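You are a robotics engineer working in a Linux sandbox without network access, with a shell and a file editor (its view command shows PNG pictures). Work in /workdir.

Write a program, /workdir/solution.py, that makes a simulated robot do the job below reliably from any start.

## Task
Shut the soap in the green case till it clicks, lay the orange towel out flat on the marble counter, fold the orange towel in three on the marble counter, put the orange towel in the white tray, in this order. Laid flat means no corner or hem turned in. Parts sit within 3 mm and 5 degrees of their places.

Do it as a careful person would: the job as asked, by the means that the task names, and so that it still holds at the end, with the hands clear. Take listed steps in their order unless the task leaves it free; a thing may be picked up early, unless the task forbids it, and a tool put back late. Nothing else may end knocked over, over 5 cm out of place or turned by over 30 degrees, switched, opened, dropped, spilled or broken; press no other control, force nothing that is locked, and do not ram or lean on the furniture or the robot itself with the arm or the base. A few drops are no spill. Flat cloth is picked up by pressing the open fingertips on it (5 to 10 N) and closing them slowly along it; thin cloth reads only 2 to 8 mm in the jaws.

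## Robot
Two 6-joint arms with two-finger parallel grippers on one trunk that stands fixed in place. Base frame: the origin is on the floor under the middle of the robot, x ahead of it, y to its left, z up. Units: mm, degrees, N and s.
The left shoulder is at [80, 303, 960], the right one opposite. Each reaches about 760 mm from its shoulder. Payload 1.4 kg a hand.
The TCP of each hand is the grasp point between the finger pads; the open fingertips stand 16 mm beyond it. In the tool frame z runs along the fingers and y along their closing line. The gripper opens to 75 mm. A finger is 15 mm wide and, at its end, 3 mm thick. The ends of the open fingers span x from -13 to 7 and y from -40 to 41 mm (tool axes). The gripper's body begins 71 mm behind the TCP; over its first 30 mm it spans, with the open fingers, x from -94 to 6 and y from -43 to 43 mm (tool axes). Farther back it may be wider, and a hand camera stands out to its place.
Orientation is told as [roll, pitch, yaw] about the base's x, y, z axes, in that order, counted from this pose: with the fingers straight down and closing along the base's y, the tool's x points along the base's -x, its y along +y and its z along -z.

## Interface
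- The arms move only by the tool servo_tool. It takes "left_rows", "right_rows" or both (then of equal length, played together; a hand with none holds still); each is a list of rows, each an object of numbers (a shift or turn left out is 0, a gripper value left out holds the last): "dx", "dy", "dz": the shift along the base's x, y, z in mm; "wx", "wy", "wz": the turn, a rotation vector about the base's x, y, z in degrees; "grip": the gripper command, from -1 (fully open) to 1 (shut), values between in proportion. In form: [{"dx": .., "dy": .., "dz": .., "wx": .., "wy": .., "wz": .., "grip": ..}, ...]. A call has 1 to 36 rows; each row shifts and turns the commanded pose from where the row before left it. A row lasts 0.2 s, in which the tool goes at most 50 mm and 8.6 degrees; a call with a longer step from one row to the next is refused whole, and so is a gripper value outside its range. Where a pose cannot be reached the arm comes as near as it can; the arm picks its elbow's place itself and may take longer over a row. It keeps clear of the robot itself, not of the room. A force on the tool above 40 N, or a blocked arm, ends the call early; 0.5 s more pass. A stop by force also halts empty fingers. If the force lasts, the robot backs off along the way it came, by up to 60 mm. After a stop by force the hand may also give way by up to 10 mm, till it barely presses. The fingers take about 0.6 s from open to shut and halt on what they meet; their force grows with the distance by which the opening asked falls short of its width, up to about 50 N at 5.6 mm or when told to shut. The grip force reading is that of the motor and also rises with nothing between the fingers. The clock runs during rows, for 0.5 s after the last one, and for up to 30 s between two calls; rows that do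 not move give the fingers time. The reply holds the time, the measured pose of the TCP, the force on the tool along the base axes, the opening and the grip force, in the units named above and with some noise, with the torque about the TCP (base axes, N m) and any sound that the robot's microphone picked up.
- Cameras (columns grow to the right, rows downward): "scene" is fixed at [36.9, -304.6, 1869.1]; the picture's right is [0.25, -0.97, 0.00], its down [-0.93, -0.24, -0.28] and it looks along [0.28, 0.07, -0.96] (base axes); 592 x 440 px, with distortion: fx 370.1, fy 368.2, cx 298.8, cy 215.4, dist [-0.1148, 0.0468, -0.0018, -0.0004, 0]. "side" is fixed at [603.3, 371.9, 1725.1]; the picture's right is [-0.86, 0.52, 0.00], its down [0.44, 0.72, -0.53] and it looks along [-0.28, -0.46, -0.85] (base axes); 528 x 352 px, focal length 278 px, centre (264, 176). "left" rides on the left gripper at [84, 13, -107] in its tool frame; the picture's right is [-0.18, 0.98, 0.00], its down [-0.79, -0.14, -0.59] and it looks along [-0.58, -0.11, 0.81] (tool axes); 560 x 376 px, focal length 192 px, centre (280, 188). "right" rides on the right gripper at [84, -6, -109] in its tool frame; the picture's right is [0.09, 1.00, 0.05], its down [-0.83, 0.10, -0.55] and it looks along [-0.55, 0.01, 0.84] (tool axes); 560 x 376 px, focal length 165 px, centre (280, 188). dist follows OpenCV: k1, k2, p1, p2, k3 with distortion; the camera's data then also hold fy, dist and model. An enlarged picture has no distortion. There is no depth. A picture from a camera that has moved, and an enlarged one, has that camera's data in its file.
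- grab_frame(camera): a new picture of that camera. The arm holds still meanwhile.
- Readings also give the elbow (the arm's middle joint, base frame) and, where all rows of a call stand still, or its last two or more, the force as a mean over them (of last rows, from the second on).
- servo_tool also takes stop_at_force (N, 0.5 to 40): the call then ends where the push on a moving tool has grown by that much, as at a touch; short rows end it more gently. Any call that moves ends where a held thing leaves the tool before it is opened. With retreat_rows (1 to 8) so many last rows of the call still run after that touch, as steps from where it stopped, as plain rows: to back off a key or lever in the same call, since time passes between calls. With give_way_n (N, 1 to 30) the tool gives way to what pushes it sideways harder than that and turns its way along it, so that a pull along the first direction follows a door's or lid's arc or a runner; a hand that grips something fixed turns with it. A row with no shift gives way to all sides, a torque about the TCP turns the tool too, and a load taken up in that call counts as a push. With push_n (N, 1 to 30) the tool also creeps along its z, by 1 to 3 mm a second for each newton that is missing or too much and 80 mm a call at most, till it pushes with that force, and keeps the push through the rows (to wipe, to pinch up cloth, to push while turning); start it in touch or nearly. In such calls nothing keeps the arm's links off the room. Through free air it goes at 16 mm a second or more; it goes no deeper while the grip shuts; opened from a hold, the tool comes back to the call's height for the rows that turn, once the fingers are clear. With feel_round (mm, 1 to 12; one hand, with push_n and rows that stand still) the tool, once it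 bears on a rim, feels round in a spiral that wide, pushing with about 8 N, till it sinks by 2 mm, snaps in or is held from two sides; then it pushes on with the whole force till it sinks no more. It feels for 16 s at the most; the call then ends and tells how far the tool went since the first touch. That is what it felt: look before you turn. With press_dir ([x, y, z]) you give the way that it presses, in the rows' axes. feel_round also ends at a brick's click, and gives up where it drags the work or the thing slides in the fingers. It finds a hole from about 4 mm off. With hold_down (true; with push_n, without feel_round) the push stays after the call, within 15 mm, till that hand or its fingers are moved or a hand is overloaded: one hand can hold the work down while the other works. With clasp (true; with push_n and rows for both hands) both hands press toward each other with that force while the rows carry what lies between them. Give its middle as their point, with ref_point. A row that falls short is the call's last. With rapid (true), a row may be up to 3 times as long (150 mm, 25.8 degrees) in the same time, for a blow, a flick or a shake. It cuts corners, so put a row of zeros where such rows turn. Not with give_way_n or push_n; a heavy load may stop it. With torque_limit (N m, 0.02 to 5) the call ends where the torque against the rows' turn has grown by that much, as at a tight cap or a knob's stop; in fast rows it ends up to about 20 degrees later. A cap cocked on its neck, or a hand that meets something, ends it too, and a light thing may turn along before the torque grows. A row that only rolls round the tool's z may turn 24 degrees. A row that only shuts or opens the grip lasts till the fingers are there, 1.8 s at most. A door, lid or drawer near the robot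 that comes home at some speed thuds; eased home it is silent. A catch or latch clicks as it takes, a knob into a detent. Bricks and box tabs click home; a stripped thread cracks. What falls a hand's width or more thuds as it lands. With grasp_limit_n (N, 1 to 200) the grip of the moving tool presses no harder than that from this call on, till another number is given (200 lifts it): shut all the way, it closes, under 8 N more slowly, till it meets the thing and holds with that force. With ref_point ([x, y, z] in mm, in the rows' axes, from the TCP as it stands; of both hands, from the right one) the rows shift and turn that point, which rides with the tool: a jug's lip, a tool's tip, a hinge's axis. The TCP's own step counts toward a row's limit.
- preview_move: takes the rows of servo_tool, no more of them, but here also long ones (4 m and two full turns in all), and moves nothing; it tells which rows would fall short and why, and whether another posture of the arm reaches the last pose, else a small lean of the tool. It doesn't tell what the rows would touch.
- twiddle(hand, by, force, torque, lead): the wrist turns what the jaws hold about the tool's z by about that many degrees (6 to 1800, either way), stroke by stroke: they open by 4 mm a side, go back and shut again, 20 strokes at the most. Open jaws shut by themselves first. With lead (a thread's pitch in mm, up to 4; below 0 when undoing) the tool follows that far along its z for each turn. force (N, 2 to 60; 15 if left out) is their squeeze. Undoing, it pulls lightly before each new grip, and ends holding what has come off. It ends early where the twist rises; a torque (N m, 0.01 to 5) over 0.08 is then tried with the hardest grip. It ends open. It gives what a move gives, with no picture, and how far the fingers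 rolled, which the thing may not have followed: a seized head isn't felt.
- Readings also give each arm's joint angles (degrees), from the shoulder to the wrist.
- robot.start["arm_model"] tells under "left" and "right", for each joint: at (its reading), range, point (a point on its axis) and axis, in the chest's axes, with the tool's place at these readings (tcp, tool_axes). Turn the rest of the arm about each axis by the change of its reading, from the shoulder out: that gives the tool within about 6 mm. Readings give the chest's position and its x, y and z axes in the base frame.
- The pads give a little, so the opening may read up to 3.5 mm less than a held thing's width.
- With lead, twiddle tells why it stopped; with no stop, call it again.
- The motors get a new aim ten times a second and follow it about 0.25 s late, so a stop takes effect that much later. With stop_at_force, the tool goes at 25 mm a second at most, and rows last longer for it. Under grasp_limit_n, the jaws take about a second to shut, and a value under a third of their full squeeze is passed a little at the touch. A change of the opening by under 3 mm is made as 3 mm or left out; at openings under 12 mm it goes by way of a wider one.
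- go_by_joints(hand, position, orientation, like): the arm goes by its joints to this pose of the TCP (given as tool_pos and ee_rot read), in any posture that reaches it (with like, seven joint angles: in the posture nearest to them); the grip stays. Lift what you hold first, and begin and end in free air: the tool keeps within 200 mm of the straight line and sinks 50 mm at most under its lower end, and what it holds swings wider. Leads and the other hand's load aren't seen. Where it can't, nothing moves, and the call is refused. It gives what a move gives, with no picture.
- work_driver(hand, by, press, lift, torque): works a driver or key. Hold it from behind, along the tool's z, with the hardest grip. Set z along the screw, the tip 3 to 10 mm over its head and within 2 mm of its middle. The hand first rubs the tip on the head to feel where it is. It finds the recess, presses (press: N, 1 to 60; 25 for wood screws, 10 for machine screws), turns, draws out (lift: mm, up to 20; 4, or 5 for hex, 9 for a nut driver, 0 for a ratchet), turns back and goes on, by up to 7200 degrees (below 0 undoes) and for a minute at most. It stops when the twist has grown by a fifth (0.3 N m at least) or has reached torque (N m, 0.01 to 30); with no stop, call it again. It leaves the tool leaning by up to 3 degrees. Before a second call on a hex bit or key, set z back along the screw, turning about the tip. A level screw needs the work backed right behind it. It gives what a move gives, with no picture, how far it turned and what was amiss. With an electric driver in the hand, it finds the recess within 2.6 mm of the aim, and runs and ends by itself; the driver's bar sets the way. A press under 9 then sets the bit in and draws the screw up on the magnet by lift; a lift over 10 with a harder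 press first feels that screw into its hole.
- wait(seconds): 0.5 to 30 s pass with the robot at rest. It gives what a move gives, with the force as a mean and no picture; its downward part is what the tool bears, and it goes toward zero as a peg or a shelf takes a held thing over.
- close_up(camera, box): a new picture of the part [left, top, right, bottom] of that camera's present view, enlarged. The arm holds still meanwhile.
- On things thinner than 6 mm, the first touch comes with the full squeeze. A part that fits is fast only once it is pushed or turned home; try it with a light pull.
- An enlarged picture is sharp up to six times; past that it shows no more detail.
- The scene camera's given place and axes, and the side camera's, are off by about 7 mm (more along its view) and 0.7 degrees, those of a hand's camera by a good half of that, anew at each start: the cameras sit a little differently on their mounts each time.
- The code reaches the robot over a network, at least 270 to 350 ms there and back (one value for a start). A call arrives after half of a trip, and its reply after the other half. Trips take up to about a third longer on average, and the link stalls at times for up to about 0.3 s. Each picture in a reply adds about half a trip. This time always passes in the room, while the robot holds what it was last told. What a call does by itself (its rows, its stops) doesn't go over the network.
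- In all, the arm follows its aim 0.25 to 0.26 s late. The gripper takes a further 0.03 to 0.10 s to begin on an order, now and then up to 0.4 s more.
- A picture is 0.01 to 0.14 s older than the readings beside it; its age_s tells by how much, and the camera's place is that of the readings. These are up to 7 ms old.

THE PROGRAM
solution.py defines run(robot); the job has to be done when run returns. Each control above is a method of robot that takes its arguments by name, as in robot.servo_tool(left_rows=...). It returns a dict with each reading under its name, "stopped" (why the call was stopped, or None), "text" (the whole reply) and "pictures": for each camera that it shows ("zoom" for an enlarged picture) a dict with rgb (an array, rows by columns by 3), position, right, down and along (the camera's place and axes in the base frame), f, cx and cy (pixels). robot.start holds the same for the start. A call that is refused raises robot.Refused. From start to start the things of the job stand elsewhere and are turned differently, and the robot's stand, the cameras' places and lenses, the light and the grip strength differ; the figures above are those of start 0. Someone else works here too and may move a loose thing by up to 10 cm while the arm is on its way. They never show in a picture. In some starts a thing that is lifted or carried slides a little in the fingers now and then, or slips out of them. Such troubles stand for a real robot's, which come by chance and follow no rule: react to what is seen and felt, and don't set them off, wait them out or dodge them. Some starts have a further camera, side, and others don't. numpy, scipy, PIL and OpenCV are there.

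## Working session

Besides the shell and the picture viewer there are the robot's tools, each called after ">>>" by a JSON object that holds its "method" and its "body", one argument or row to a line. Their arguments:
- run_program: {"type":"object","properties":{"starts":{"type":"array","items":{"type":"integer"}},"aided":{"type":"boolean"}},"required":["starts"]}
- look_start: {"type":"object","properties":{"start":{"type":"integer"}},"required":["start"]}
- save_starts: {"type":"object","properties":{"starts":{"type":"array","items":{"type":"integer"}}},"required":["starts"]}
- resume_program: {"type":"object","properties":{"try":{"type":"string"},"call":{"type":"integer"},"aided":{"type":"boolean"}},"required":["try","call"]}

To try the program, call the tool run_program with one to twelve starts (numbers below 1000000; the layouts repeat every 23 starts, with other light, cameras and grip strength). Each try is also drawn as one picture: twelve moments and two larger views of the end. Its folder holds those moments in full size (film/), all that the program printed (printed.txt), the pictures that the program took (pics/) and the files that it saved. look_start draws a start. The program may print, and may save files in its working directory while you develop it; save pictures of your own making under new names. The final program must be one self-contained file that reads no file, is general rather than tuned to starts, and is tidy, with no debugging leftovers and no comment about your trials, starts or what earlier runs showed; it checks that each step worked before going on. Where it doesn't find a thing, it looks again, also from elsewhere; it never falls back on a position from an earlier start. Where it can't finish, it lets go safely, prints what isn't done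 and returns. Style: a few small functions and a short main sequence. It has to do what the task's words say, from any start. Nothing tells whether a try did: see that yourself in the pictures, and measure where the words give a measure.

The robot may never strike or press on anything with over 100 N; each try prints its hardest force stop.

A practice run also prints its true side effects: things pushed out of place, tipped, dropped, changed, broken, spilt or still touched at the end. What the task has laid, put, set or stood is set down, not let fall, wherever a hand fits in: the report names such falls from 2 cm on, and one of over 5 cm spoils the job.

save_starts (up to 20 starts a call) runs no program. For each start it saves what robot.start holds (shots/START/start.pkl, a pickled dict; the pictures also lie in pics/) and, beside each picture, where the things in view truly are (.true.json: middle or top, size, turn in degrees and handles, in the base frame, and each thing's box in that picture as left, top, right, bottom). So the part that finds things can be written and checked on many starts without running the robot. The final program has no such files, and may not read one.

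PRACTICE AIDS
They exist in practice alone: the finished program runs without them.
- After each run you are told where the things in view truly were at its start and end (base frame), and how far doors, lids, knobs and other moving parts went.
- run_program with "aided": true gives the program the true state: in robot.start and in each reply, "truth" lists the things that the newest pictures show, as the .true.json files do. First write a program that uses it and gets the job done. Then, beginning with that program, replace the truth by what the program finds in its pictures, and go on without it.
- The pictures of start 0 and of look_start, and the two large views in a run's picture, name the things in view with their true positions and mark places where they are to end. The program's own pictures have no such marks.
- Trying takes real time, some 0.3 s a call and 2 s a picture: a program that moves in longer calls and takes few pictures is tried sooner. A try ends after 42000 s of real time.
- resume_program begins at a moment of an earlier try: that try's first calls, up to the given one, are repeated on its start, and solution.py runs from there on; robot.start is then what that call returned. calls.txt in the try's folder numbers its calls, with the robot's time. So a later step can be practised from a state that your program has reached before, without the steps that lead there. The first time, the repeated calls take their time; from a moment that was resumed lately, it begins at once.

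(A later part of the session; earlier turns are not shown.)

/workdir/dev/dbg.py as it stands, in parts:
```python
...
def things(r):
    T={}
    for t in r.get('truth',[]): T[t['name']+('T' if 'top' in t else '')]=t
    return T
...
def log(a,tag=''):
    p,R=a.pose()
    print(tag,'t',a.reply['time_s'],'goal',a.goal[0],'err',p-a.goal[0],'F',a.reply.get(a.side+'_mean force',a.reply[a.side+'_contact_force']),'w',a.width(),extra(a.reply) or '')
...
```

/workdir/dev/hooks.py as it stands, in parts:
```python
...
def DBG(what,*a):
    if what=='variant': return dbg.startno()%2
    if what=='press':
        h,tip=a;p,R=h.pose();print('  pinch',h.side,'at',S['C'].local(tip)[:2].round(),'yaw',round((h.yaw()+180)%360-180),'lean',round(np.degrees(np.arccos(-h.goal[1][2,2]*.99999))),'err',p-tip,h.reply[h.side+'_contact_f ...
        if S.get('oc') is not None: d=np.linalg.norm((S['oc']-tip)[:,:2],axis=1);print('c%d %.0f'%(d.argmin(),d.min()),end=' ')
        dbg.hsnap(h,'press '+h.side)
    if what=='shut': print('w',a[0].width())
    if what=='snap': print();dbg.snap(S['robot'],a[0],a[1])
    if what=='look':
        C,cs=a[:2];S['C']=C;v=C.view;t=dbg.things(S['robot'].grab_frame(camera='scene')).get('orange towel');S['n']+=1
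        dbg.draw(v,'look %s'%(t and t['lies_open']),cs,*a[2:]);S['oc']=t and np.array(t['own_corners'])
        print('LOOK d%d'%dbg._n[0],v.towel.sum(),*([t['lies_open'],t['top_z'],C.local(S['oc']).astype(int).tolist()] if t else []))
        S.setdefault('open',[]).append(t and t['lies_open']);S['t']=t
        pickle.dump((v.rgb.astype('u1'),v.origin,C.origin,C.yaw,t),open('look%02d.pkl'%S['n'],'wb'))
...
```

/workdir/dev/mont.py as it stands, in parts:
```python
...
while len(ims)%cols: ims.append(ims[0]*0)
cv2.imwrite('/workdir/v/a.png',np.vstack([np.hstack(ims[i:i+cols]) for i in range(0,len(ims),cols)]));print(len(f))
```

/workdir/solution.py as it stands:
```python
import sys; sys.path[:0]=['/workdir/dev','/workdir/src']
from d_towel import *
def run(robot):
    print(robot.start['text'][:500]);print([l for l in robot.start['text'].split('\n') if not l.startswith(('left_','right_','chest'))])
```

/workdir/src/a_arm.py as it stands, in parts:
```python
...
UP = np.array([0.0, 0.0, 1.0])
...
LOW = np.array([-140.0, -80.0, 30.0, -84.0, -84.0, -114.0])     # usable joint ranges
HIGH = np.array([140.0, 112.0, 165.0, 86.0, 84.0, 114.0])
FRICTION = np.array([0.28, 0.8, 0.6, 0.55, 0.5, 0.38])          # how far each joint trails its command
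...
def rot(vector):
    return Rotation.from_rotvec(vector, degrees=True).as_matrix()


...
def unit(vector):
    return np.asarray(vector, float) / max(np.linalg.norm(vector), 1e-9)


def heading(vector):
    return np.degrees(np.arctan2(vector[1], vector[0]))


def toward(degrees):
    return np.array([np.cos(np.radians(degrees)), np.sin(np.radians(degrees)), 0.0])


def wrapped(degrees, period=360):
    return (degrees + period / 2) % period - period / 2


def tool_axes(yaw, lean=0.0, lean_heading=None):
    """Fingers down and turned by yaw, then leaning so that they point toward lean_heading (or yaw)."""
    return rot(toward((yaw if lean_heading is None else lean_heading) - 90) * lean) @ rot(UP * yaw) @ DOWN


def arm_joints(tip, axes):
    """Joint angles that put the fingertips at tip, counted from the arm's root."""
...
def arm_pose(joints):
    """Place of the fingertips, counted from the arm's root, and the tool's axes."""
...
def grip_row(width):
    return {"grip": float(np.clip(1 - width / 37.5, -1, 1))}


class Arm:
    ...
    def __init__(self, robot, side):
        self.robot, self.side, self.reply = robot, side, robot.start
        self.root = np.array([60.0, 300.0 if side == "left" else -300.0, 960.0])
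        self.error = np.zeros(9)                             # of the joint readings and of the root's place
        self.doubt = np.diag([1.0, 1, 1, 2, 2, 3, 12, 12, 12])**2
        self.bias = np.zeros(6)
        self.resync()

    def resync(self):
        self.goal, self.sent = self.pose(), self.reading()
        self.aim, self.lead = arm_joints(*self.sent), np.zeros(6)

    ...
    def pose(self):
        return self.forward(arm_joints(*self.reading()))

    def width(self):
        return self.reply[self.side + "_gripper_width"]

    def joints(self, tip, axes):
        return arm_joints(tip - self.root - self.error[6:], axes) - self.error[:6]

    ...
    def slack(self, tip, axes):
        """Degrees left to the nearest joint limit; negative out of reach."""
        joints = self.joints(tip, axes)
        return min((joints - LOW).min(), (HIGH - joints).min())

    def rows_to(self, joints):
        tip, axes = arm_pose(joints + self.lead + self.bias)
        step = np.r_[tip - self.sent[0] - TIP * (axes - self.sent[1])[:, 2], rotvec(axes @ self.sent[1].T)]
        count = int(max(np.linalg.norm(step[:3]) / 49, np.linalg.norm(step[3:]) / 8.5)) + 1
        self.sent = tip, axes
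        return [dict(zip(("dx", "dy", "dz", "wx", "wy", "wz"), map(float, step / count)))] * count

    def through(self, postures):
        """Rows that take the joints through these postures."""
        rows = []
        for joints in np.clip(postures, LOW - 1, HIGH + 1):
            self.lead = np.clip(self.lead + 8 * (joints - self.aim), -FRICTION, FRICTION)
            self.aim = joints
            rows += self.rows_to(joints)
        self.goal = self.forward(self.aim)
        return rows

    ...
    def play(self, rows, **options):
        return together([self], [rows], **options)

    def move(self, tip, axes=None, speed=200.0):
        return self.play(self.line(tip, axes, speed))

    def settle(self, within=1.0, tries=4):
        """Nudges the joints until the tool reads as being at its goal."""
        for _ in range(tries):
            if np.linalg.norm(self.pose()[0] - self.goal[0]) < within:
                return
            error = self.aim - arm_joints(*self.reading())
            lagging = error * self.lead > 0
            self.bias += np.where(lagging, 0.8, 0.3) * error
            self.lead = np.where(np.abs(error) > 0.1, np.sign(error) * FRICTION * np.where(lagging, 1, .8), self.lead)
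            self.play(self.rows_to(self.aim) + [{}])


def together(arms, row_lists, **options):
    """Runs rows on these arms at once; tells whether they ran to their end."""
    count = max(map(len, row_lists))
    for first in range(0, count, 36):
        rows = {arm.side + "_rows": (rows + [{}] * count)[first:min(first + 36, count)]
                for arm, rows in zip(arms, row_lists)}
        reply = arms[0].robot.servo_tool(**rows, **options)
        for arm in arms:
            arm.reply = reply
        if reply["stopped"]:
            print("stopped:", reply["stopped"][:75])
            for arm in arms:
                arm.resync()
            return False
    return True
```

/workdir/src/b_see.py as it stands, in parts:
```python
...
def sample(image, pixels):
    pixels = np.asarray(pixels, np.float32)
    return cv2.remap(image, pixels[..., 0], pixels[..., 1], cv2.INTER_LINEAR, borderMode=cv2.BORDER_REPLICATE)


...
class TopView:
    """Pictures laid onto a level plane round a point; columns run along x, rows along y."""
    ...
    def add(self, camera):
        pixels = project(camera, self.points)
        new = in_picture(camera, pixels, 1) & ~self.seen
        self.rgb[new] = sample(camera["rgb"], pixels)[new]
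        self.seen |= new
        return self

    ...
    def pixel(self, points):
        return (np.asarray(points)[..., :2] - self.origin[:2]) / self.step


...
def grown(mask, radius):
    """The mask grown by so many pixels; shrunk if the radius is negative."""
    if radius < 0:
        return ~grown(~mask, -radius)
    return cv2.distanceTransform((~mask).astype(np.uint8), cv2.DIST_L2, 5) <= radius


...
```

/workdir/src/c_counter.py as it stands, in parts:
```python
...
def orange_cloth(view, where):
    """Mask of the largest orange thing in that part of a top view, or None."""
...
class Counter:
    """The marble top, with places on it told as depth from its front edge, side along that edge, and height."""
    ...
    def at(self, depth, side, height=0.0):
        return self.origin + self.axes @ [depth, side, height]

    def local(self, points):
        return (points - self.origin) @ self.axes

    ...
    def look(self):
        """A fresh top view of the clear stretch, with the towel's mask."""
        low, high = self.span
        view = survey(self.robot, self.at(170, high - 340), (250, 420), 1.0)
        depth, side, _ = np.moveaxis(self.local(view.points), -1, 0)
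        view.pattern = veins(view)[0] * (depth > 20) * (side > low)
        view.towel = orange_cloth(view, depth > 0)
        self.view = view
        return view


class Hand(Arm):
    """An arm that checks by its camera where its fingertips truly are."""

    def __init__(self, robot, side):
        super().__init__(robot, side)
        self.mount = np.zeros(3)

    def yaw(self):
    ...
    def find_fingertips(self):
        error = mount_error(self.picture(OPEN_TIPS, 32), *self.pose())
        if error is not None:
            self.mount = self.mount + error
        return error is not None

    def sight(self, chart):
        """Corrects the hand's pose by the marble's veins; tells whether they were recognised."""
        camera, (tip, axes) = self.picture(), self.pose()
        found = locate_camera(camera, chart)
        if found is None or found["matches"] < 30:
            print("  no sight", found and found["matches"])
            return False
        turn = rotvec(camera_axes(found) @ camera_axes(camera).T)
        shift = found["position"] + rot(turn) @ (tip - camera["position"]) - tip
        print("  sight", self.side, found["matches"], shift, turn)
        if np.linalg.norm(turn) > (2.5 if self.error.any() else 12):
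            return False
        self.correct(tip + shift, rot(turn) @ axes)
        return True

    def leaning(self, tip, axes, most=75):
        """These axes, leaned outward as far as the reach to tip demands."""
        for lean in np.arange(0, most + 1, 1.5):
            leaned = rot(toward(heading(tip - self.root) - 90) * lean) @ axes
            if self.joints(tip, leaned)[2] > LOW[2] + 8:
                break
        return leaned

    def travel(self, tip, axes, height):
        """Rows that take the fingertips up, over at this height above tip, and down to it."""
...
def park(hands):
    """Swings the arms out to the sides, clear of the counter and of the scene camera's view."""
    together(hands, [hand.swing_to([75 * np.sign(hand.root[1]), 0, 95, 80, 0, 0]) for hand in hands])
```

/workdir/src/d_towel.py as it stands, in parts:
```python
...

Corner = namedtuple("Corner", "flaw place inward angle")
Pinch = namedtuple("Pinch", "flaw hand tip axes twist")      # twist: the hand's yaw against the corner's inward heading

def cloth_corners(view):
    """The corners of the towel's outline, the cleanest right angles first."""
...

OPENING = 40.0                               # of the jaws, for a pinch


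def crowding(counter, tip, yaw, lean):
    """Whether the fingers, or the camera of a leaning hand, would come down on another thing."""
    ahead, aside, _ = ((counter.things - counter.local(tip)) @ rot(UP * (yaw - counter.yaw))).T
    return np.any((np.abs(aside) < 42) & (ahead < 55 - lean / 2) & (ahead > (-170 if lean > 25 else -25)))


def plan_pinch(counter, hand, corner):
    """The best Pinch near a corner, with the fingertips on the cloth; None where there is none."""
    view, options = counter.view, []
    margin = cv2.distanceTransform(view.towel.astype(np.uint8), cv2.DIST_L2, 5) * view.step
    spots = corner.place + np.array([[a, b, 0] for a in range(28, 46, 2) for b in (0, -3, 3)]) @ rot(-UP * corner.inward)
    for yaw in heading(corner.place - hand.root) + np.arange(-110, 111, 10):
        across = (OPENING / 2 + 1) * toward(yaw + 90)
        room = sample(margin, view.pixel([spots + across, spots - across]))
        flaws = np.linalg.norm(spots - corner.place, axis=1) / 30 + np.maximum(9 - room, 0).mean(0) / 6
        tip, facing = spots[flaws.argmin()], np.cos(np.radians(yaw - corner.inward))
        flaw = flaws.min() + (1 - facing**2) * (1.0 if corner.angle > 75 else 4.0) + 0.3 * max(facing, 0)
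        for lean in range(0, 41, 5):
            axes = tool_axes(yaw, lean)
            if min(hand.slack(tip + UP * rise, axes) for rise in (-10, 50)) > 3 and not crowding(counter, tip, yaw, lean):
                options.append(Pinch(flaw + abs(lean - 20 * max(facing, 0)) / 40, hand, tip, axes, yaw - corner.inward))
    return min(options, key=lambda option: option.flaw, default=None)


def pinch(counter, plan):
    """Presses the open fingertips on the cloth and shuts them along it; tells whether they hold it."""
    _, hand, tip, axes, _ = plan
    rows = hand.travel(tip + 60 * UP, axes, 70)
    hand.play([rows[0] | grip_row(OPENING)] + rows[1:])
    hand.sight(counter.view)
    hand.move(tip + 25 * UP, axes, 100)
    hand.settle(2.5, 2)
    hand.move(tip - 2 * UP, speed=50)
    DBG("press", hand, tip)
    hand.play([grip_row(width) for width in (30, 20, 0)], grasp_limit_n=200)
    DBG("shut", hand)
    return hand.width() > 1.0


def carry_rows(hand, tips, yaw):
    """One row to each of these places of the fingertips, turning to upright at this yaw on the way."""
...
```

```bash
cd /workdir && python - <<'E'
import re
a=open('src/a_arm.py').read()
a=a.replace("""        self.bias = np.zeros(6)
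        self.resync()
""","""        self.resync()
""").replace("self.aim, self.lead = arm_joints(*self.sent), np.zeros(6)","self.aim, self.lead, self.bias = arm_joints(*self.sent), np.zeros(6), np.zeros(6)")
a=a.replace("tip, axes = arm_pose(joints + self.lead + self.bias)","tip, axes = arm_pose(np.clip(joints + self.lead + self.bias, LOW - 1, HIGH + 1))")
a=a.replace("for joints in np.clip(postures, LOW - 1, HIGH + 1):","for joints in np.clip(postures, LOW, HIGH):")
a=a.replace("165.0, 86.0, 84.0","165.0, 85.0, 84.0")
a=a.replace("self.bias += np.where(lagging, 0.8, 0.3) * error","self.bias = np.clip(self.bias + np.where(lagging, 0.8, 0.3) * error, -1.5, 1.5)")
a=a.replace("""        if reply["stopped"]:
            print("stopped:", reply["stopped"][:75])
""","""        if reply["stopped"] or "out of reach" in reply["text"]:
            DBG("stopped", reply)
""")
open('src/a_arm.py','w').write(a)
c=open('src/c_counter.py').read()
c=c.replace("""            if self.joints(tip, leaned)[2] > LOW[2] + 8:
""","""            _, _, elbow, wrist, _, _ = self.joints(tip, leaned)
            if elbow > LOW[2] + 5 and wrist < HIGH[3] - 2:
""").replace("def leaning(self, tip, axes, most=75):","def leaning(self, tip, axes):").replace("np.arange(0, most + 1, 1.5)","np.arange(0, 85, 1.5)")
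c=c.replace('''            print("  no sight", found and found["matches"])
''','''            DBG("say", "  no sight", found and found["matches"])
''').replace('print("  sight", self.side','DBG("say", "  sight", self.side')
c=c.replace('''        self.view = view
        return view
''','''        self.view = view
        return view

    def towel_moved(self):
        """Whether the towel now shows where there was none at the last look."""
        view = TopView(self.view.points.mean((0, 1)), (250, 420), 3)
        towel = orange_cloth(view.add(self.robot.grab_frame(camera="scene")["pictures"]["scene"]),
                             self.local(view.points)[..., 0] > 0)
        before = sample(grown(self.view.towel, 9).astype(np.float32), view.pixel(view.points)) > 0.5
        return towel is not None and (towel & ~before).sum() > 60
''')
open('src/c_counter.py','w').write(c)
h=open('dev/hooks.py').read()
h=h.replace("    if what=='shut'","""    if what=='say': print(*a)
    if what=='stopped': print('stopped:',(a[0]['stopped'] or '')[:75],[l for l in a[0]['text'].split('\\n') if 'out of reach' in l])
    if what=='shut'""")
open('dev/hooks.py','w').write(h)
d=open('src/d_towel.py').read()
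head=d[:d.index('OPENING = 40.0')].replace('''Pinch = namedtuple("Pinch", "flaw hand tip axes twist")      # twist: the hand's yaw against the corner's inward heading''','''Pinch = namedtuple("Pinch", "flaw hand corner tip yaw lean opening")''').replace('Corner = namedtuple','LENGTH, WIDTH = 390.0, 240.0\nCorner = namedtuple')
open('src/d_towel.py','w').write(head+'''def crowding(counter, tip, yaw, lean):
    """Whether the fingers, or the camera of a leaning hand, would come down on another thing."""
    ahead, aside, _ = ((counter.things - counter.local(tip)) @ rot(UP * (yaw - counter.yaw))).T
    return np.any((np.abs(aside) < 44) & (ahead < 45 - lean / 2) & (ahead > (-170 if lean > 25 else -15)))


def plan_pinch(counter, hand, corner, turn=0.0):
    """The best Pinch at a corner that leaves the wrist room to turn it so far; None where there is none."""
    view, options = counter.view, []
    margin = cv2.distanceTransform(view.towel.astype(np.uint8), cv2.DIST_L2, 5) * view.step
    pointed = corner.angle < 70
    offsets = [[36, 0, 0]] if pointed else [[a, b, 0] for a in range(36, 56, 2) for b in (0, -3, 3)]
    spots = corner.place + np.array(offsets) @ rot(-UP * corner.inward)
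    for roll in np.arange(-110, 111, 10):
        yaw = heading(corner.place - hand.root) + roll
        room = sample(margin, view.pixel([spots + 30 * toward(yaw + 90), spots - 30 * toward(yaw + 90)]))
        flaws = np.linalg.norm(spots - corner.place, axis=1) / 30 + np.maximum(8 - room, 0).mean(0) / 6 * (not pointed)
        tip, facing = spots[flaws.argmin()], np.cos(np.radians(yaw - corner.inward))
        flaw = flaws.min() + (1 - facing**2) * (4.0 if pointed else 0.6) + 0.3 * max(facing, 0)
        for lean in range(0, 41, 5):
            if min(hand.slack(tip + UP * rise, tool_axes(yaw, lean)) for rise in (-10, 60)) > 2:
                if not crowding(counter, tip, yaw, lean):
                    options.append(Pinch(flaw + lean / 40 + max(abs(roll + turn) - 105, 0) / 40, hand, corner, tip, yaw, lean, 70 if pointed else 58))
                break
    return min(options, key=lambda option: option.flaw, default=None)


def pinch(counter, plan):
    """Presses the open fingertips on the cloth and shuts them along it; tells whether they hold it."""
    hand, tip, axes = plan.hand, plan.tip, tool_axes(plan.yaw, plan.lean)
    rows = hand.travel(tip + 60 * UP, axes, 70)
    hand.play([rows[0] | grip_row(plan.opening)] + rows[1:])
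    hand.sight(counter.view)
    hand.move(tip + 25 * UP, axes, 100)
    hand.settle(2.5, 2)
    if counter.towel_moved():
        DBG("say", "MOVED")
        return False
    hand.move(tip - 2 * UP, speed=50)
    DBG("press", hand, tip)
    hand.play([grip_row(width) for width in (45, 30, 15, 0)], grasp_limit_n=200)
    DBG("shut", hand)
    return hand.width() > 2.2


def carry_rows(hand, tips, yaw):
    """Rows through these places of the fingertips, turning to upright at this yaw on the way."""
    start = hand.goal[1]
    tilt = unit(np.cross(-UP, start[:, 2])) * np.degrees(np.arccos(min(-start[2, 2], 1)))
    first = hand.aim[0] + wrapped(heading((rot(-tilt) @ start)[:, 1]) - 90 - hand.aim[0])
    reach = heading(tips[-1] - hand.root)
    last = reach + np.clip((first if yaw is None else yaw) - reach, -112, 112)
    return hand.through([hand.joints(tip, hand.leaning(tip, rot(tilt * (1 - s)) @ tool_axes(first + (last - first) * s)))
                         for tip, s in zip(tips, np.arange(1, len(tips) + 1) / len(tips))])


def carry(hands, tips, yaws=None, speed=150.0):
    """Moves the fingertips of these hands in straight lines, in step with each other."""
    count = 1 + int(max(np.linalg.norm(tip - hand.goal[0]) for hand, tip in zip(hands, tips)) / (0.2 * speed))
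    count = max(count, 18) if yaws else count
    return together(hands, [carry_rows(hand, np.linspace(hand.goal[0], tip, count + 1)[1:], yaw)
                            for hand, tip, yaw in zip(hands, tips, yaws or [None, None])])


def let_go(hands):
    together(hands, [[grip_row(50)]] * len(hands))
    carry(hands, [hand.goal[0] + 90 * UP for hand in hands])


def put_down(counter, hands):
    """Lowers whatever the hands still hold onto the clear stretch, and lets go."""
    for hand in sorted(hands, key=lambda hand: 1 < hand.width() < 20):
        depth, side, height = counter.local(hand.goal[0])
        if 1 < hand.width() < 20 and height > 40:
            side = np.clip(side, counter.span[1] - 450, counter.span[1] - 150)
            carry([hand], [counter.at(110, side, height)])
            carry([hand], [counter.at(110, side + np.sign(hand.root[1]) * 80, 20)])
        let_go([hand])
        park([hand])


def trail(counter, hand):
    """The way along which this hand can trail the hanging towel onto the counter, or None."""
    high = counter.span[1]
    for back in (560, 520, 480, 440):
        way = [counter.at(110, high - back, 450), counter.at(110, high - back + 110, 370), counter.at(110, high - 150, 45),
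               counter.at(110, high - 65, 20)]
        if all(hand.slack(tip, hand.leaning(tip, tool_axes(heading(tip - hand.root)))) > 0 for tip in way):
            return way if np.linalg.norm((way[-1] - hand.root)[:2]) < 660 else None
    return None


def draw_out(counter, plan):
    """Lifts the towel by one corner and trails it along the counter; returns where that corner is put down."""
    hand, way = plan.hand, trail(counter, plan.hand)
    yaw = plan.yaw + wrapped(counter.yaw - 90 - plan.corner.inward)
    if (pinch(counter, plan) and carry([hand], [plan.tip + 150 * UP]) and carry([hand], way[:1], [yaw])
            and all(carry([hand], [tip]) for tip in way[1:])):
        let_go([hand])
        return way[-1:]
    put_down(counter, [hand])
    return []


def stretch(counter, plans, middle):
    """Lifts two pinched corners and parts them till the cloth between is taut; returns half their distance."""
    hands, least = [plan.hand for plan in plans], np.inf
    yaws = [plan.yaw + turn for plan, turn in zip(plans, corner_turns(counter, *[plan.corner for plan in plans]))]
    for half in np.arange(np.linalg.norm(plans[0].tip - plans[1].tip) / 2 - 30, 235, 9):
        if not carry(hands, [counter.at(100, middle + half, 280), counter.at(100, middle - half, 280)], yaws):
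            return None
        lag = 2 * half - np.linalg.norm(hands[0].pose()[0] - hands[1].pose()[0])
        least, yaws = min(least, lag), None
        DBG("say", "  |", round(2 * half), round(lag))
        if lag > least + 14:
            break
    return half - 3


def spread(counter, plans):
    """Stretches the towel between two corners and lays it down; returns where these are put down."""
    hands, high = [plan.hand for plan in plans], counter.span[1]
    lifted = all(pinch(counter, plan) for plan in plans) and carry(hands, [hand.goal[0] + 100 * UP for hand in hands])
    half = lifted and stretch(counter, plans, high - 240)
    if half:
        middle = high - 60 - half
        behind = counter.things[np.abs(counter.things[:, 1] - middle) < half + 35, 0]
        far = np.clip(behind.min(initial=300) - 8, WIDTH - 15, WIDTH + 15) - 30
        if body_side(counter, *[plan.corner for plan in plans]) > 20:
            way = (200, 260), (200, 225), (150, 190), (20, 45), (-10, 25)
        else:
            front = max(-20, 150 - np.linalg.norm((counter.at(0, middle - half) - hands[1].root)[:2]))
            way = (front, 250), (front, 200), (far - 60, 45), (far, 20)
        DBG("snap", "hang", counter.at(100, middle, 130))
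        if all(carry(hands, [counter.at(depth, middle + half, height), counter.at(depth, middle - half, height)], speed=100)
               for depth, height in way):
            tips = [hand.goal[0] for hand in hands]
            let_go(hands)
            return tips
    put_down(counter, hands)
    return []


def body_side(counter, left, right):
    """How far the towel's middle lies behind the line between two corners."""
    middle = counter.view.points[counter.view.towel].mean(0)
    return np.cross(unit(right.place - left.place), middle - left.place)[2]


def corner_turns(counter, left, right):
    """How far each of two corners has to be turned, to face the other along the counter."""
    line = heading(right.place - left.place)
    askew = wrapped(np.array([left.inward - line, right.inward - line - 180]))
    return wrapped(counter.yaw - 90 - line) + np.clip(askew, -45, 45) - askew


def best_pair(counter, hands, corners, held):
    """Pinches at the two corners that promise the widest spread, or None."""
    options = []
    for left in corners:
        for right in corners:
            way = right.place - left.place
            if np.linalg.norm(way) > WIDTH + 25 and way[1] < -150 and max(left.flaw, right.flaw) < 1.7:
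                plans = [plan_pinch(counter, *what) for what in zip(hands, (left, right), corner_turns(counter, left, right))]
                stale = sum(any(np.linalg.norm(c.place - tip) < 70 for tip in held) for c in (left, right))
                if all(plans) and stale < 2:
                    misfit = min(abs(np.linalg.norm(way) - LENGTH + 15) / 40, 1.5)
                    options.append((left.flaw + right.flaw + misfit + 0.3 * (plans[0].flaw + plans[1].flaw), plans))
    return min(options, key=lambda option: option[0], default=(0, None))[1]


def lay_out(counter, hands):
    """Works at the towel until it lies flat."""
    held = []
    for _ in range(8):
        park(hands)
        corners = cloth_corners(counter.look())
        for tip in held:
            spans = np.array([np.linalg.norm(corner.place - tip) for corner in corners])
            for i in np.flatnonzero(spans < 70)[:1].tolist() + [spans.argmax()] * (spans.max() > 350 and len(held) == 1):
                corners[i] = corners[i]._replace(flaw=min(corners[i].flaw, 1.5))
        DBG("look", counter, corners)
        if counter.view.towel.sum() > 0.95 * LENGTH * WIDTH or _ == 7:
            return
        pair = best_pair(counter, hands, corners, held)
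        if pair:
            held = spread(counter, pair)
            continue
        plans = [plan_pinch(counter, hand, corner) for hand in hands if trail(counter, hand) for corner in corners
                 if all(np.linalg.norm(corner.place - tip) > 70 for tip in held)]
        held = draw_out(counter, min(filter(None, plans), key=lambda plan: plan.corner.flaw + 0.3 * plan.flaw))
''')
E
sed -i 's/\[spans.argmax()\] \* (spans.max() > 350 and len(held) == 1)/[spans.argmax()] * int(spans.max() > 350 and len(held) == 1)/' src/d_towel.py
cat > dev/exp_flat2.py <<'E'
import sys; sys.path[:0]=['/workdir/dev','/workdir/src']
from d_towel import *
from hooks import wrap
def setup(robot):
    H=L,R=Hand(robot,'left'),Hand(robot,'right');park(H)
    C=Counter(robot);C.look()
    ys=C.span[1]-45
    for h,y in((L,ys-50),(R,ys-240)):
        p=C.at(70,y,70);h.play(h.travel(p,h.leaning(p,tool_axes(C.yaw-20)),60));print(h.find_fingertips(),h.mount);h.sight(C.view)
        park([h])
    return C,H
@wrap
def run(robot):
    lay_out(*setup(robot))
E
cp dev/exp_flat2.py solution.py; cat > dev/dg.sh <<'E'
#!/bin/bash
# digest: dg.sh RUN [starts]
for d in /workdir/runs/$1_start${2:-*}; do echo "== $d"; grep -vE "^  sight|^$" $d/log.txt | awk '/^  \|/{printf "%s:%s ",$2,$3;next}{print}' | cut -c1-${W:-190}; done
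E
chmod +x dev/dg.sh; cat > dev/looks.py <<'E'
import sys,glob,cv2,numpy as np,re
# looks.py RUN width : one row per start of the 'look' drawings
rows=[];w=int(sys.argv[2])
for d in sorted(glob.glob(f'/workdir/runs/{sys.argv[1]}_start*'),key=lambda s:int(s.split('start')[1])):
    if len(sys.argv)>3 and d.split('start')[1] not in sys.argv[3].split(','): continue
    ims=[cv2.imread(f'{d}/d{int(n):02d}.png')[130:,40:800] for n in re.findall(r'LOOK d(\d+)',open(d+'/log.txt').read())]
    ims=[cv2.resize(i,(w,w*370//760),interpolation=cv2.INTER_AREA) for i in ims]
    if ims: cv2.putText(ims[0],d.split('start')[1],(3,18),0,.6,(255,0,0),2);rows.append(ims)
n=min(max(map(len,rows)),2000//w);out=[]
for r in rows:
    r=r+[r[0]*0]*(-len(r)%n);out+=[np.hstack(r[i:i+n]) for i in range(0,len(r),n)]
cv2.imwrite('/workdir/v/a.png',np.vstack(out))
E
```

```text
(no output)
```

>>> {"method": "run_program", "body": {
  "starts": [1,2,5,12,13,14],
  "aided": true
}}

```text
start 1: the program ran to its end; ended at 199 s after 116 calls; force stops 0; side effects: none; picture: runs/023_start1/film.png
truly, at the start (base frame, mm): green soap case middle [397.0, 104.0, 773.0], turned 7.0 degrees; small soap cake middle [306.0, 69.0, 775.0], turned 83.0 degrees; soap case lid middle [517.0, 72.0, 772.0], turned -123.0 degrees; orange towel middle [493.0, -447.0, 776.0], its own corners [[440.0, -370.0, 761.0], [573.0, -432.0, 761.0], [657.0, -418.0, 764.0], [407.0, -536.0, 764.0]], 33% lying open; marble counter top [404.0, 146.0, 758.0], turned -84.0 degrees; white tray top [416.0, 310.0, 762.0], turned 5.0 degrees; white tray middle [416.0, 310.0, 770.0], turned 5.0 degrees; tablet middle [540.0, -227.0, 764.0], turned -32.0 degrees; tablet middle [564.0, -189.0, 764.0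], turned -32.0 degrees; blue face flannel middle [534.0, 552.0, 763.0], its own corners [[514.0, 460.0, 761.0], [515.0, 462.0, 766.0], [483.0, 626.0, 766.0], [480.0, 626.0, 761.0]], 56% lying open; tablet counting tray middle [581.0, -199.0, 763.0], turned -122.0 degrees; tablet middle [574.0, -248.0, 764.0], turned -32.0 degrees; tablet middle [588.0, -151.0, 764.0], turned -32.0 degrees; tablet middle [598.0, -210.0, 764.0], turned -32.0 degrees; soap board middle [406.0, 117.0, 761.0], turned 1.0 degrees; comb middle [588.0, 367.0, 760.0], turned -86.0 degrees
truly, at the end (base frame, mm): green soap case middle [397.0, 104.0, 773.0], turned 7.0 degrees; small soap cake middle [306.0, 69.0, 775.0], turned 83.0 degrees; soap case lid middle [517.0, 72.0, 772.0], turned -123.0 degrees; orange towel middle [492.0, -446.0, 776.0], its own corners [[435.0, -369.0, 761.0], [573.0, -432.0, 761.0], [657.0, -418.0, 764.0], [407.0, -536.0, 764.0]], 33% lying open; marble counter top [404.0, 146.0, 758.0], turned -84.0 degrees; white tray top [416.0, 310.0, 762.0], turned 5.0 degrees; white tray middle [416.0, 310.0, 770.0], turned 5.0 degrees; grey face flannel middle [478.0, -635.0, 763.0], its own corners [[585.0, -663.0, 761.0], [584.0, -662.0, 766.0], [389.0, -692.0, 766.0], [389.0, -696.0, 761.0]], 55% lying open
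truly, parts that move: top hearing drawer slides from 0 (shut) to 380 (open) mm: 0 at the start, 0 to 0 on the way, 0 at the end; crusher lever turns from 0 (shut) to 80 (open) degrees: 80 at the start, 80 to 80 on the way, 80 at the end; water thermometer power button slides from 0 (shut) to 3 (open) mm: -0 at the start, -0 to -0 on the way, -0 at the end
[0.33, 0.33, 0.33, 0.33, 0.33, 0.33, 0.33, 0.33]

start 2: the program ran to its end; ended at 178 s after 103 calls; force stops 0; side effects: none; picture: runs/023_start2/film.png
truly, at the start (base frame, mm): green soap case middle [408.0, 227.0, 780.0], turned -20.0 degrees; small soap cake middle [329.0, 234.0, 781.0], turned -12.0 degrees; soap case lid middle [497.0, 213.0, 780.0], turned -7.0 degrees; orange towel middle [452.0, -304.0, 783.0], its own corners [[411.0, -213.0, 767.0], [531.0, -300.0, 767.0], [613.0, -312.0, 772.0], [331.0, -389.0, 767.0]], 36% lying open; marble counter top [416.0, 264.0, 765.0], turned -87.0 degrees; white tray top [418.0, 451.0, 768.0], turned 3.0 degrees; white tray middle [418.0, 451.0, 777.0], turned 3.0 degrees; tablet middle [571.0, -156.0, 771.0], turned 10.0 degrees; soap board middle [426.0, 216.0, 767.0], turned -11.0 degrees; tablet counting tray middle [583.0, -108.0, 769.0], turned -80.0 degrees; tablet middle [603.0, -105.0, 771.0], turned 10.0 degrees; tablet middle [610.0, -149.0, 771.0], turned 10.0 degrees; blue face flannel middle [567.0, 662.0, 770.0], its own corners [[542.0, 572.0, 767.0], [543.0, 573.0, 773.0], [520.0, 739.0, 773.0], [516.0, 739.0, 767.0]], 56% lying open; medicine cup middle [594.0, -257.0, 785.0], turned 3.0 degrees; top tablet drawer middle [393.0, 478.0, 582.0], slid to 42.6 (shut 0.0, open 380.0); comb middle [623.0,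 479.0, 767.0], turned -89.0 degrees
truly, at the end (base frame, mm): green soap case middle [408.0, 227.0, 780.0], turned -20.0 degrees; small soap cake middle [329.0, 234.0, 781.0], turned -12.0 degrees; soap case lid middle [497.0, 213.0, 780.0], turned -7.0 degrees; orange towel middle [452.0, -304.0, 783.0], its own corners [[411.0, -213.0, 767.0], [531.0, -300.0, 767.0], [613.0, -312.0, 772.0], [331.0, -391.0, 768.0]], 36% lying open; marble counter top [416.0, 264.0, 765.0], turned -87.0 degrees; white tray top [418.0, 451.0, 768.0], turned 3.0 degrees; white tray middle [418.0, 451.0, 777.0], turned 3.0 degrees; grey face flannel middle [452.0, -520.0, 770.0], its own corners [[557.0, -553.0, 767.0], [556.0, -552.0, 773.0], [360.0, -573.0, 773.0], [360.0, -577.0, 767.0]], 55% lying open
truly, parts that move: top tablet drawer slides from 0 (shut) to 380 (open) mm: 42.6 at the start, 42.6 to 42.6 on the way, 42.6 at the end; top hearing drawer slides from 0 (shut) to 380 (open) mm: 0 at the start, 0 to 0 on the way, 0 at the end; crusher lever turns from 0 (shut) to 80 (open) degrees: 80 at the start, 80 to 80 on the way, 80 at the end; sunday lid turns from 0 (shut) to 115 (open) degrees: -0 at the start, -0 to -0 on the way, -0 at the end; monday lid turns from 0 (shut) to 115 (open) degrees: -0 at the start, -0 to -0 on the way, -0 at the end; wednesday lid turns from 0 (shut) to 115 (open) degrees: -0 at the start, -0 to -0 on the way, -0 at the end; thursday lid turns from 0 (shut) to 115 (open) degrees: -0 at the start, -0 to -0 on the way, -0 at the end; water thermometer power button slides from 0 (shut) to 3 (open) mm: -0 at the start, -0 to -0 on the way, -0 at the end
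[0.36, 0.36, 0.36, 0.36, 0.36, 0.36, 0.36, 0.36]

start 5: the program ran to its end; ended at 185 s after 104 calls; force stops 0; side effects: none; picture: runs/023_start5/film.png
truly, at the start (base frame, mm): green soap case middle [463.0, 137.0, 782.0], turned 6.0 degrees; small soap cake middle [373.0, 161.0, 783.0], turned -124.0 degrees; soap case lid middle [558.0, 140.0, 782.0], turned -164.0 degrees; orange towel middle [446.0, -393.0, 785.0], its own corners [[384.0, -315.0, 769.0], [524.0, -375.0, 769.0], [597.0, -343.0, 774.0], [364.0, -482.0, 772.0]], 33% lying open; marble counter top [483.0, 144.0, 766.0], turned -92.0 degrees; white tray top [509.0, 324.0, 770.0], turned -4.0 degrees; white tray middle [509.0, 324.0, 779.0], turned -4.0 degrees; tablet counting tray middle [615.0, -221.0, 771.0], turned -46.0 degrees; soap board middle [478.0, 122.0, 769.0], turned -5.0 degrees; tablet middle [632.0, -267.0, 773.0], turned 44.0 degrees; tablet middle [660.0, -239.0, 773.0], turned 44.0 degrees; medicine cup middle [608.0, -392.0, 787.0], turned -2.0 degrees
truly, at the end (base frame, mm): green soap case middle [463.0, 137.0, 782.0], turned 6.0 degrees; small soap cake middle [373.0, 161.0, 783.0], turned -124.0 degrees; soap case lid middle [558.0, 140.0, 782.0], turned -164.0 degrees; orange towel middle [445.0, -393.0, 784.0], its own corners [[374.0, -317.0, 769.0], [524.0, -375.0, 769.0], [597.0, -342.0, 772.0], [364.0, -482.0, 772.0]], 33% lying open; marble counter top [483.0, 144.0, 766.0], turned -92.0 degrees; white tray top [509.0, 324.0, 770.0], turned -4.0 degrees; grey face flannel middle [442.0, -640.0, 772.0], its own corners [[544.0, -683.0, 769.0], [543.0, -682.0, 775.0], [345.0, -684.0, 775.0], [345.0, -688.0, 769.0]],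 55% lying open
truly, parts that move: top hearing drawer slides from 0 (shut) to 380 (open) mm: 35.8 at the start, 35.8 to 35.8 on the way, 35.8 at the end; crusher lever turns from 0 (shut) to 80 (open) degrees: 80 at the start, 80 to 80 on the way, 80 at the end; thursday lid turns from 0 (shut) to 115 (open) degrees: -0 at the start, -0 to -0 on the way, -0 at the end; water thermometer power button slides from 0 (shut) to 3 (open) mm: -0 at the start, -0 to -0 on the way, -0 at the end
[0.33, 0.33, 0.33, 0.33, 0.33, 0.33, 0.33, 0.33]

start 12: the program ran to its end; ended at 151 s after 115 calls; force stops 0; side effects: none; picture: runs/023_start12/film.png
truly, at the start (base frame, mm): green soap case middle [498.0, 165.0, 771.0], turned 22.0 degrees; small soap cake middle [404.0, 101.0, 773.0], turned 138.0 degrees; soap case lid middle [584.0, 182.0, 772.0], turned -10.0 degrees; orange towel middle [536.0, -387.0, 775.0], its own corners [[513.0, -293.0, 759.0], [616.0, -400.0, 759.0], [688.0, -434.0, 764.0], [409.0, -447.0, 760.0]], 33% lying open; marble counter top [498.0, 184.0, 756.0], turned -84.0 degrees; white tray top [499.0, 364.0, 760.0], turned 7.0 degrees; white tray middle [499.0, 364.0, 769.0], turned 7.0 degrees; soap board middle [507.0, 176.0, 759.0], turned 11.0 degrees; tablet counting tray middle [681.0, -170.0, 761.0], turned -84.0 degrees
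truly, at the end (base frame, mm): green soap case middle [498.0, 165.0, 771.0], turned 22.0 degrees; small soap cake middle [404.0, 101.0, 773.0], turned 138.0 degrees; soap case lid middle [584.0, 182.0, 772.0], turned -10.0 degrees; orange towel middle [536.0, -388.0, 775.0], its own corners [[513.0, -293.0, 759.0], [616.0, -400.0, 759.0], [688.0, -434.0, 764.0], [409.0, -449.0, 760.0]], 33% lying open; marble counter top [498.0, 184.0, 756.0], turned -84.0 degrees; white tray top [499.0, 364.0, 760.0], turned 7.0 degrees
truly, parts that move: top hearing drawer slides from 0 (shut) to 380 (open) mm: 0 at the start, 0 to 0 on the way, 0 at the end; crusher lever turns from 0 (shut) to 80 (open) degrees: 80 at the start, 80 to 80 on the way, 80 at the end; sunday lid turns from 0 (shut) to 115 (open) degrees: -0 at the start, -0 to -0 on the way, -0 at the end; monday lid turns from 0 (shut) to 115 (open) degrees: -0 at the start, -0 to -0 on the way, -0 at the end; tuesday lid turns from 0 (shut) to 115 (open) degrees: -0 at the start, -0 to -0 on the way, -0 at the end; wednesday lid turns from 0 (shut) to 115 (open) degrees: -0 at the start, -0 to -0 on the way, -0 at the end; thursday lid turns from 0 (shut) to 115 (open) degrees: -0 at the start, -0 to -0 on the way, -0 at the end
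[0.33, 0.33, 0.33, 0.33, 0.33, 0.33, 0.33, 0.33]

start 13: the program ran to its end; ended at 153 s after 106 calls; force stops 0; side effects: none; picture: runs/023_start13/film.png
truly, at the start (base frame, mm): green soap case middle [385.0, 215.0, 773.0], turned -7.0 degrees; small soap cake middle [307.0, 197.0, 775.0], turned -96.0 degrees; soap case lid middle [485.0, 198.0, 774.0], turned 173.0 degrees; orange towel middle [443.0, -338.0, 776.0], its own corners [[409.0, -248.0, 761.0], [522.0, -342.0, 761.0], [605.0, -348.0, 766.0], [321.0, -403.0, 762.0]], 33% lying open; marble counter top [415.0, 237.0, 758.0], turned -86.0 degrees; white tray top [417.0, 397.0, 762.0], turned 0.0 degrees; white tray middle [417.0, 397.0, 770.0], turned 0.0 degrees; tablet counting tray middle [574.0, -128.0, 763.0], turned -117.0 degrees; soap board middle [408.0, 211.0, 761.0], turned -5.0 degrees; medicine cup middle [595.0, -283.0, 778.0], turned 4.0 degrees; blue face flannel middle [564.0, 636.0, 763.0], its own corners [[539.0, 546.0, 761.0], [540.0, 547.0, 766.0], [516.0, 713.0, 766.0], [513.0, 712.0, 761.0]], 56% lying open; tablet crusher middle [586.0, 91.0, 791.0], turned -19.0 degrees; crusher lever middle [610.0, 161.0, 902.0], turned to 80.0 degrees (shut 0.0, open 80.0); comb middle [627.0, 414.0, 760.0], turned -90.0 degrees; medicine cup middle [665.0, -279.0, 778.0], turned 4.0 degrees; top tablet drawer middle [434.0, 453.0, 576.0], slid to 0.0 (shut 0.0, open 380.0)
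truly, at the end (base frame, mm): green soap case middle [385.0, 215.0, 773.0], turned -7.0 degrees; small soap cake middle [307.0, 197.0, 775.0], turned -96.0 degrees; soap case lid middle [485.0, 198.0, 774.0], turned 173.0 degrees; orange towel middle [443.0, -338.0, 776.0], its own corners [[409.0, -248.0, 761.0], [522.0, -342.0, 761.0], [605.0, -348.0, 766.0], [321.0, -411.0, 762.0]], 34% lying open; marble counter top [415.0, 237.0, 758.0], turned -86.0 degrees; white tray top [417.0, 397.0, 762.0], turned 0.0 degrees; grey face flannel middle [455.0, -547.0, 763.0], its own corners [[561.0, -579.0, 761.0], [560.0, -578.0, 766.0], [363.0, -601.0, 766.0], [363.0, -604.0, 761.0]], 55% lying open; white tray middle [417.0, 397.0, 770.0], turned 0.0 degrees
truly, parts that move: crusher lever turns from 0 (shut) to 80 (open) degrees: 80 at the start, 80 to 80 on the way, 80 at the end; top tablet drawer slides from 0 (shut) to 380 (open) mm: 0 at the start, 0 to 0 on the way, 0 at the end; top hearing drawer slides from 0 (shut) to 380 (open) mm: 25.4 at the start, 25.4 to 25.4 on the way, 25.4 at the end; sunday lid turns from 0 (shut) to 115 (open) degrees: -0 at the start, -0 to -0 on the way, -0 at the end; monday lid turns from 0 (shut) to 115 (open) degrees: -0 at the start, -0 to -0 on the way, -0 at the end; tuesday lid turns from 0 (shut) to 115 (open) degrees: -0 at the start, -0 to -0 on the way, -0 at the end; wednesday lid turns from 0 (shut) to 115 (open) degrees: -0 at the start, -0 to -0 on the way, -0 at the end; water thermometer power button slides from 0 (shut) to 3 (open) mm: -0 at the start, -0 to -0 on the way, -0 at the end
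[0.33, 0.34, 0.34, 0.34, 0.34, 0.34, 0.34, 0.34]

start 14: the program ran to its end; ended at 159 s after 131 calls; force stops 0; side effects: none; picture: runs/023_start14/film.png
truly, at the start (base frame, mm): green soap case middle [454.0, 216.0, 784.0], turned 11.0 degrees; small soap cake middle [338.0, 188.0, 786.0], turned 102.0 degrees; soap case lid middle [561.0, 160.0, 783.0], turned -76.0 degrees; orange towel middle [509.0, -377.0, 787.0], its own corners [[491.0, -281.0, 772.0], [585.0, -394.0, 771.0], [656.0, -429.0, 785.0], [367.0, -419.0, 773.0]], 34% lying open; marble counter top [445.0, 215.0, 769.0], turned -84.0 degrees; white tray top [436.0, 394.0, 773.0], turned 5.0 degrees; white tray middle [436.0, 394.0, 781.0], turned 5.0 degrees; soap board middle [451.0, 206.0, 772.0], turned 0.0 degrees; tablet counting tray middle [626.0, -140.0, 774.0], turned -84.0 degrees; blue face flannel middle [580.0, 619.0, 774.0], its own corners [[558.0, 527.0, 772.0], [559.0, 529.0, 777.0], [529.0, 694.0, 777.0], [526.0, 693.0, 772.0]], 56% lying open; medicine cup middle [642.0, -299.0, 789.0], turned 6.0 degrees; comb middle [636.0, 384.0, 771.0], turned -85.0 degrees
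truly, at the end (base frame, mm): green soap case middle [454.0, 216.0, 784.0], turned 11.0 degrees; small soap cake middle [338.0, 188.0, 786.0], turned 102.0 degrees; soap case lid middle [561.0, 160.0, 783.0], turned -76.0 degrees; orange towel middle [509.0, -377.0, 787.0], its own corners [[491.0, -281.0, 772.0], [585.0, -394.0, 771.0], [656.0, -429.0, 785.0], [366.0, -421.0, 773.0]], 35% lying open; marble counter top [445.0, 215.0, 769.0], turned -84.0 degrees; white tray top [436.0, 394.0, 773.0], turned 5.0 degrees; white tray middle [436.0, 394.0, 781.0], turned 5.0 degrees; grey face flannel middle [510.0, -567.0, 774.0], its own corners [[617.0, -596.0, 772.0], [616.0, -595.0, 777.0], [420.0, -624.0, 777.0], [420.0, -627.0, 772.0]], 55% lying open
truly, parts that move: top hearing drawer slides from 0 (shut) to 380 (open) mm: 0 at the start, 0 to 0 on the way, 0 at the end; crusher lever turns from 0 (shut) to 80 (open) degrees: 80 at the start, 80 to 80 on the way, 80 at the end; sunday lid turns from 0 (shut) to 115 (open) degrees: -0 at the start, -0 to -0 on the way, -0 at the end; monday lid turns from 0 (shut) to 115 (open) degrees: -0 at the start, -0 to -0 on the way, -0 at the end; tuesday lid turns from 0 (shut) to 115 (open) degrees: -0 at the start, -0 to -0 on the way, -0 at the end; wednesday lid turns from 0 (shut) to 115 (open) degrees: -0 at the start, -0 to -0 on the way, -0 at the end; thursday lid turns from 0 (shut) to 115 (open) degrees: -0 at the start, -0 to -0 on the way, -0 at the end; saturday lid turns from 0 (shut) to 115 (open) degrees: -0 at the start, -0 to -0 on the way, -0 at the end
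[0.34, 0.35, 0.35, 0.35, 0.35, 0.35, 0.35, 0.35]
```

```bash
cd /workdir && dev/dg.sh 023 && python dev/looks.py 023 250
```

```text
== /workdir/runs/023_start1
True [-1.9 -1.2 -3.6]
True [-0.5 -3.8  2.2]
LOOK d1 31811 0.33 812.0 [[138, -360, -4], [264, -434, -4], [349, -428, -1], [89, -522, -1]]
MOVED
LOOK d2 31944 0.33 812.0 [[136, -359, -4], [264, -435, -4], [349, -428, -1], [89, -522, -1]]
MOVED
LOOK d3 31949 0.33 812.0 [[136, -359, -4], [264, -435, -4], [349, -428, -1], [89, -522, -1]]
MOVED
LOOK d4 31951 0.33 812.0 [[136, -359, -4], [264, -435, -4], [349, -428, -1], [89, -522, -1]]
MOVED
LOOK d5 31948 0.33 812.0 [[136, -359, -4], [264, -435, -4], [349, -428, -1], [89, -522, -1]]
MOVED
LOOK d6 31950 0.33 812.0 [[136, -359, -4], [264, -435, -4], [349, -428, -1], [89, -522, -1]]
MOVED
LOOK d7 32083 0.33 811.0 [[133, -358, -4], [264, -434, -4], [349, -428, -1], [89, -522, -1]]
MOVED
LOOK d8 32087 0.33 811.0 [[133, -358, -4], [264, -434, -4], [349, -428, -1], [89, -522, -1]]
== /workdir/runs/023_start12
True [0.5 5.3 8.7]
True [ 0.7 -2.6 -3.6]
LOOK d1 32289 0.33 812.0 [[128, -290, -6], [220, -406, -6], [289, -447, -1], [10, -433, -5]]
MOVED
LOOK d2 32339 0.33 812.0 [[128, -290, -6], [220, -406, -6], [289, -447, -1], [10, -434, -5]]
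MOVED
LOOK d3 32348 0.33 812.0 [[128, -290, -6], [220, -406, -6], [289, -447, -1], [10, -434, -5]]
MOVED
LOOK d4 32339 0.33 812.0 [[128, -290, -6], [220, -406, -6], [289, -447, -1], [10, -434, -5]]
MOVED
LOOK d5 32339 0.33 812.0 [[128, -290, -6], [220, -406, -6], [289, -447, -1], [10, -434, -5]]
MOVED
LOOK d6 32418 0.33 812.0 [[128, -290, -6], [220, -406, -6], [289, -447, -1], [10, -435, -5]]
MOVED
LOOK d7 32413 0.33 812.0 [[128, -290, -6], [220, -406, -6], [289, -447, -1], [10, -435, -5]]
MOVED
LOOK d8 32413 0.33 812.0 [[128, -290, -6], [220, -406, -6], [289, -447, -1], [10, -435, -5]]
== /workdir/runs/023_start13
True [-5.1  0.1  8.2]
True [-6.5  0.6 -0.8]
LOOK d1 32084 0.33 812.0 [[109, -239, -3], [216, -340, -3], [299, -351, 0], [12, -388, -2]]
MOVED
LOOK d2 32389 0.34 810.0 [[109, -239, -3], [216, -340, -3], [299, -351, 0], [12, -393, -2]]
  no sight 25
MOVED
LOOK d3 32407 0.34 810.0 [[109, -239, -3], [216, -340, -3], [299, -351, 0], [12, -393, -2]]
MOVED
LOOK d4 32399 0.34 810.0 [[109, -239, -3], [216, -340, -3], [299, -351, 0], [12, -393, -2]]
  no sight 23
MOVED
LOOK d5 32515 0.34 810.0 [[109, -239, -3], [216, -340, -3], [299, -351, 0], [11, -396, -2]]
MOVED
LOOK d6 32528 0.34 810.0 [[109, -239, -3], [216, -340, -3], [299, -351, 0], [11, -396, -2]]
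  no sight 29
MOVED
LOOK d7 32523 0.34 810.0 [[109, -239, -3], [216, -340, -3], [299, -351, 0], [11, -396, -2]]
  no sight 29
MOVED
LOOK d8 32529 0.34 810.0 [[109, -239, -3], [216, -340, -3], [299, -351, 0], [11, -396, -2]]
== /workdir/runs/023_start14
True [-7.7  4.6  7.7]
True [-1.7 -1.4  4.3]
LOOK d1 34509 0.34 824.0 [[166, -276, 7], [248, -398, 6], [315, -440, 20], [29, -401, 8]]
MOVED
LOOK d2 34599 0.35 824.0 [[166, -276, 7], [248, -398, 6], [315, -440, 20], [29, -402, 8]]
MOVED
LOOK d3 34618 0.35 824.0 [[166, -276, 7], [248, -398, 6], [315, -440, 20], [29, -402, 8]]
MOVED
LOOK d4 34637 0.35 824.0 [[166, -276, 7], [248, -398, 6], [315, -440, 20], [29, -402, 8]]
MOVED
LOOK d5 34735 0.35 824.0 [[166, -276, 7], [248, -398, 6], [315, -440, 20], [28, -403, 8]]
MOVED
LOOK d6 34736 0.35 824.0 [[166, -276, 7], [248, -398, 6], [315, -440, 20], [28, -402, 8]]
MOVED
LOOK d7 34735 0.35 824.0 [[166, -276, 7], [248, -398, 6], [315, -440, 20], [28, -402, 8]]
MOVED
LOOK d8 34739 0.35 824.0 [[166, -276, 7], [248, -398, 6], [315, -440, 20], [28, -403, 8]]
== /workdir/runs/023_start2
True [-7.3  2.4  3.7]
True [-2.6 -4.  -2.9]
LOOK d1 35103 0.36 821.0 [[131, -206, 2], [247, -298, 2], [328, -314, 7], [43, -378, 2]]
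MOVED
LOOK d2 35111 0.36 821.0 [[131, -206, 2], [247, -298, 2], [328, -314, 7], [43, -378, 3]]
MOVED
LOOK d3 35104 0.36 821.0 [[131, -206, 2], [247, -298, 2], [328, -314, 7], [43, -378, 3]]
MOVED
LOOK d4 35133 0.36 821.0 [[131, -206, 2], [247, -298, 2], [328, -314, 7], [43, -380, 3]]
MOVED
LOOK d5 35125 0.36 821.0 [[131, -206, 2], [247, -298, 2], [328, -314, 7], [43, -380, 3]]
MOVED
LOOK d6 35132 0.36 821.0 [[131, -206, 2], [247, -298, 2], [328, -314, 7], [43, -380, 3]]
MOVED
LOOK d7 35129 0.36 821.0 [[131, -206, 2], [247, -298, 2], [328, -314, 7], [43, -380, 3]]
  no sight 28
MOVED
LOOK d8 35133 0.36 821.0 [[131, -206, 2], [247, -298, 2], [328, -314, 7], [43, -380, 3]]
== /workdir/runs/023_start5
True [-3.9  1.5  1.7]
True [ 0.3 -1.2 -3.9]
LOOK d1 32405 0.33 820.0 [[80, -317, 4], [222, -371, 4], [294, -335, 9], [67, -484, 7]]
MOVED
LOOK d2 32475 0.33 820.0 [[79, -316, 4], [222, -372, 4], [294, -334, 7], [67, -484, 7]]
MOVED
LOOK d3 32594 0.33 820.0 [[76, -317, 4], [222, -372, 4], [294, -334, 7], [67, -484, 7]]
MOVED
LOOK d4 32636 0.33 820.0 [[75, -317, 4], [222, -372, 4], [294, -334, 7], [67, -484, 7]]
MOVED
LOOK d5 32734 0.33 820.0 [[71, -319, 4], [222, -371, 4], [294, -334, 7], [67, -484, 7]]
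MOVED
LOOK d6 32715 0.33 820.0 [[70, -319, 4], [222, -371, 4], [294, -334, 7], [67, -484, 7]]
MOVED
LOOK d7 32741 0.33 820.0 [[70, -319, 4], [222, -371, 4], [294, -334, 7], [67, -484, 7]]
MOVED
LOOK d8 32727 0.33 820.0 [[70, -319, 4], [222, -371, 4], [294, -334, 7], [67, -484, 7]]
```

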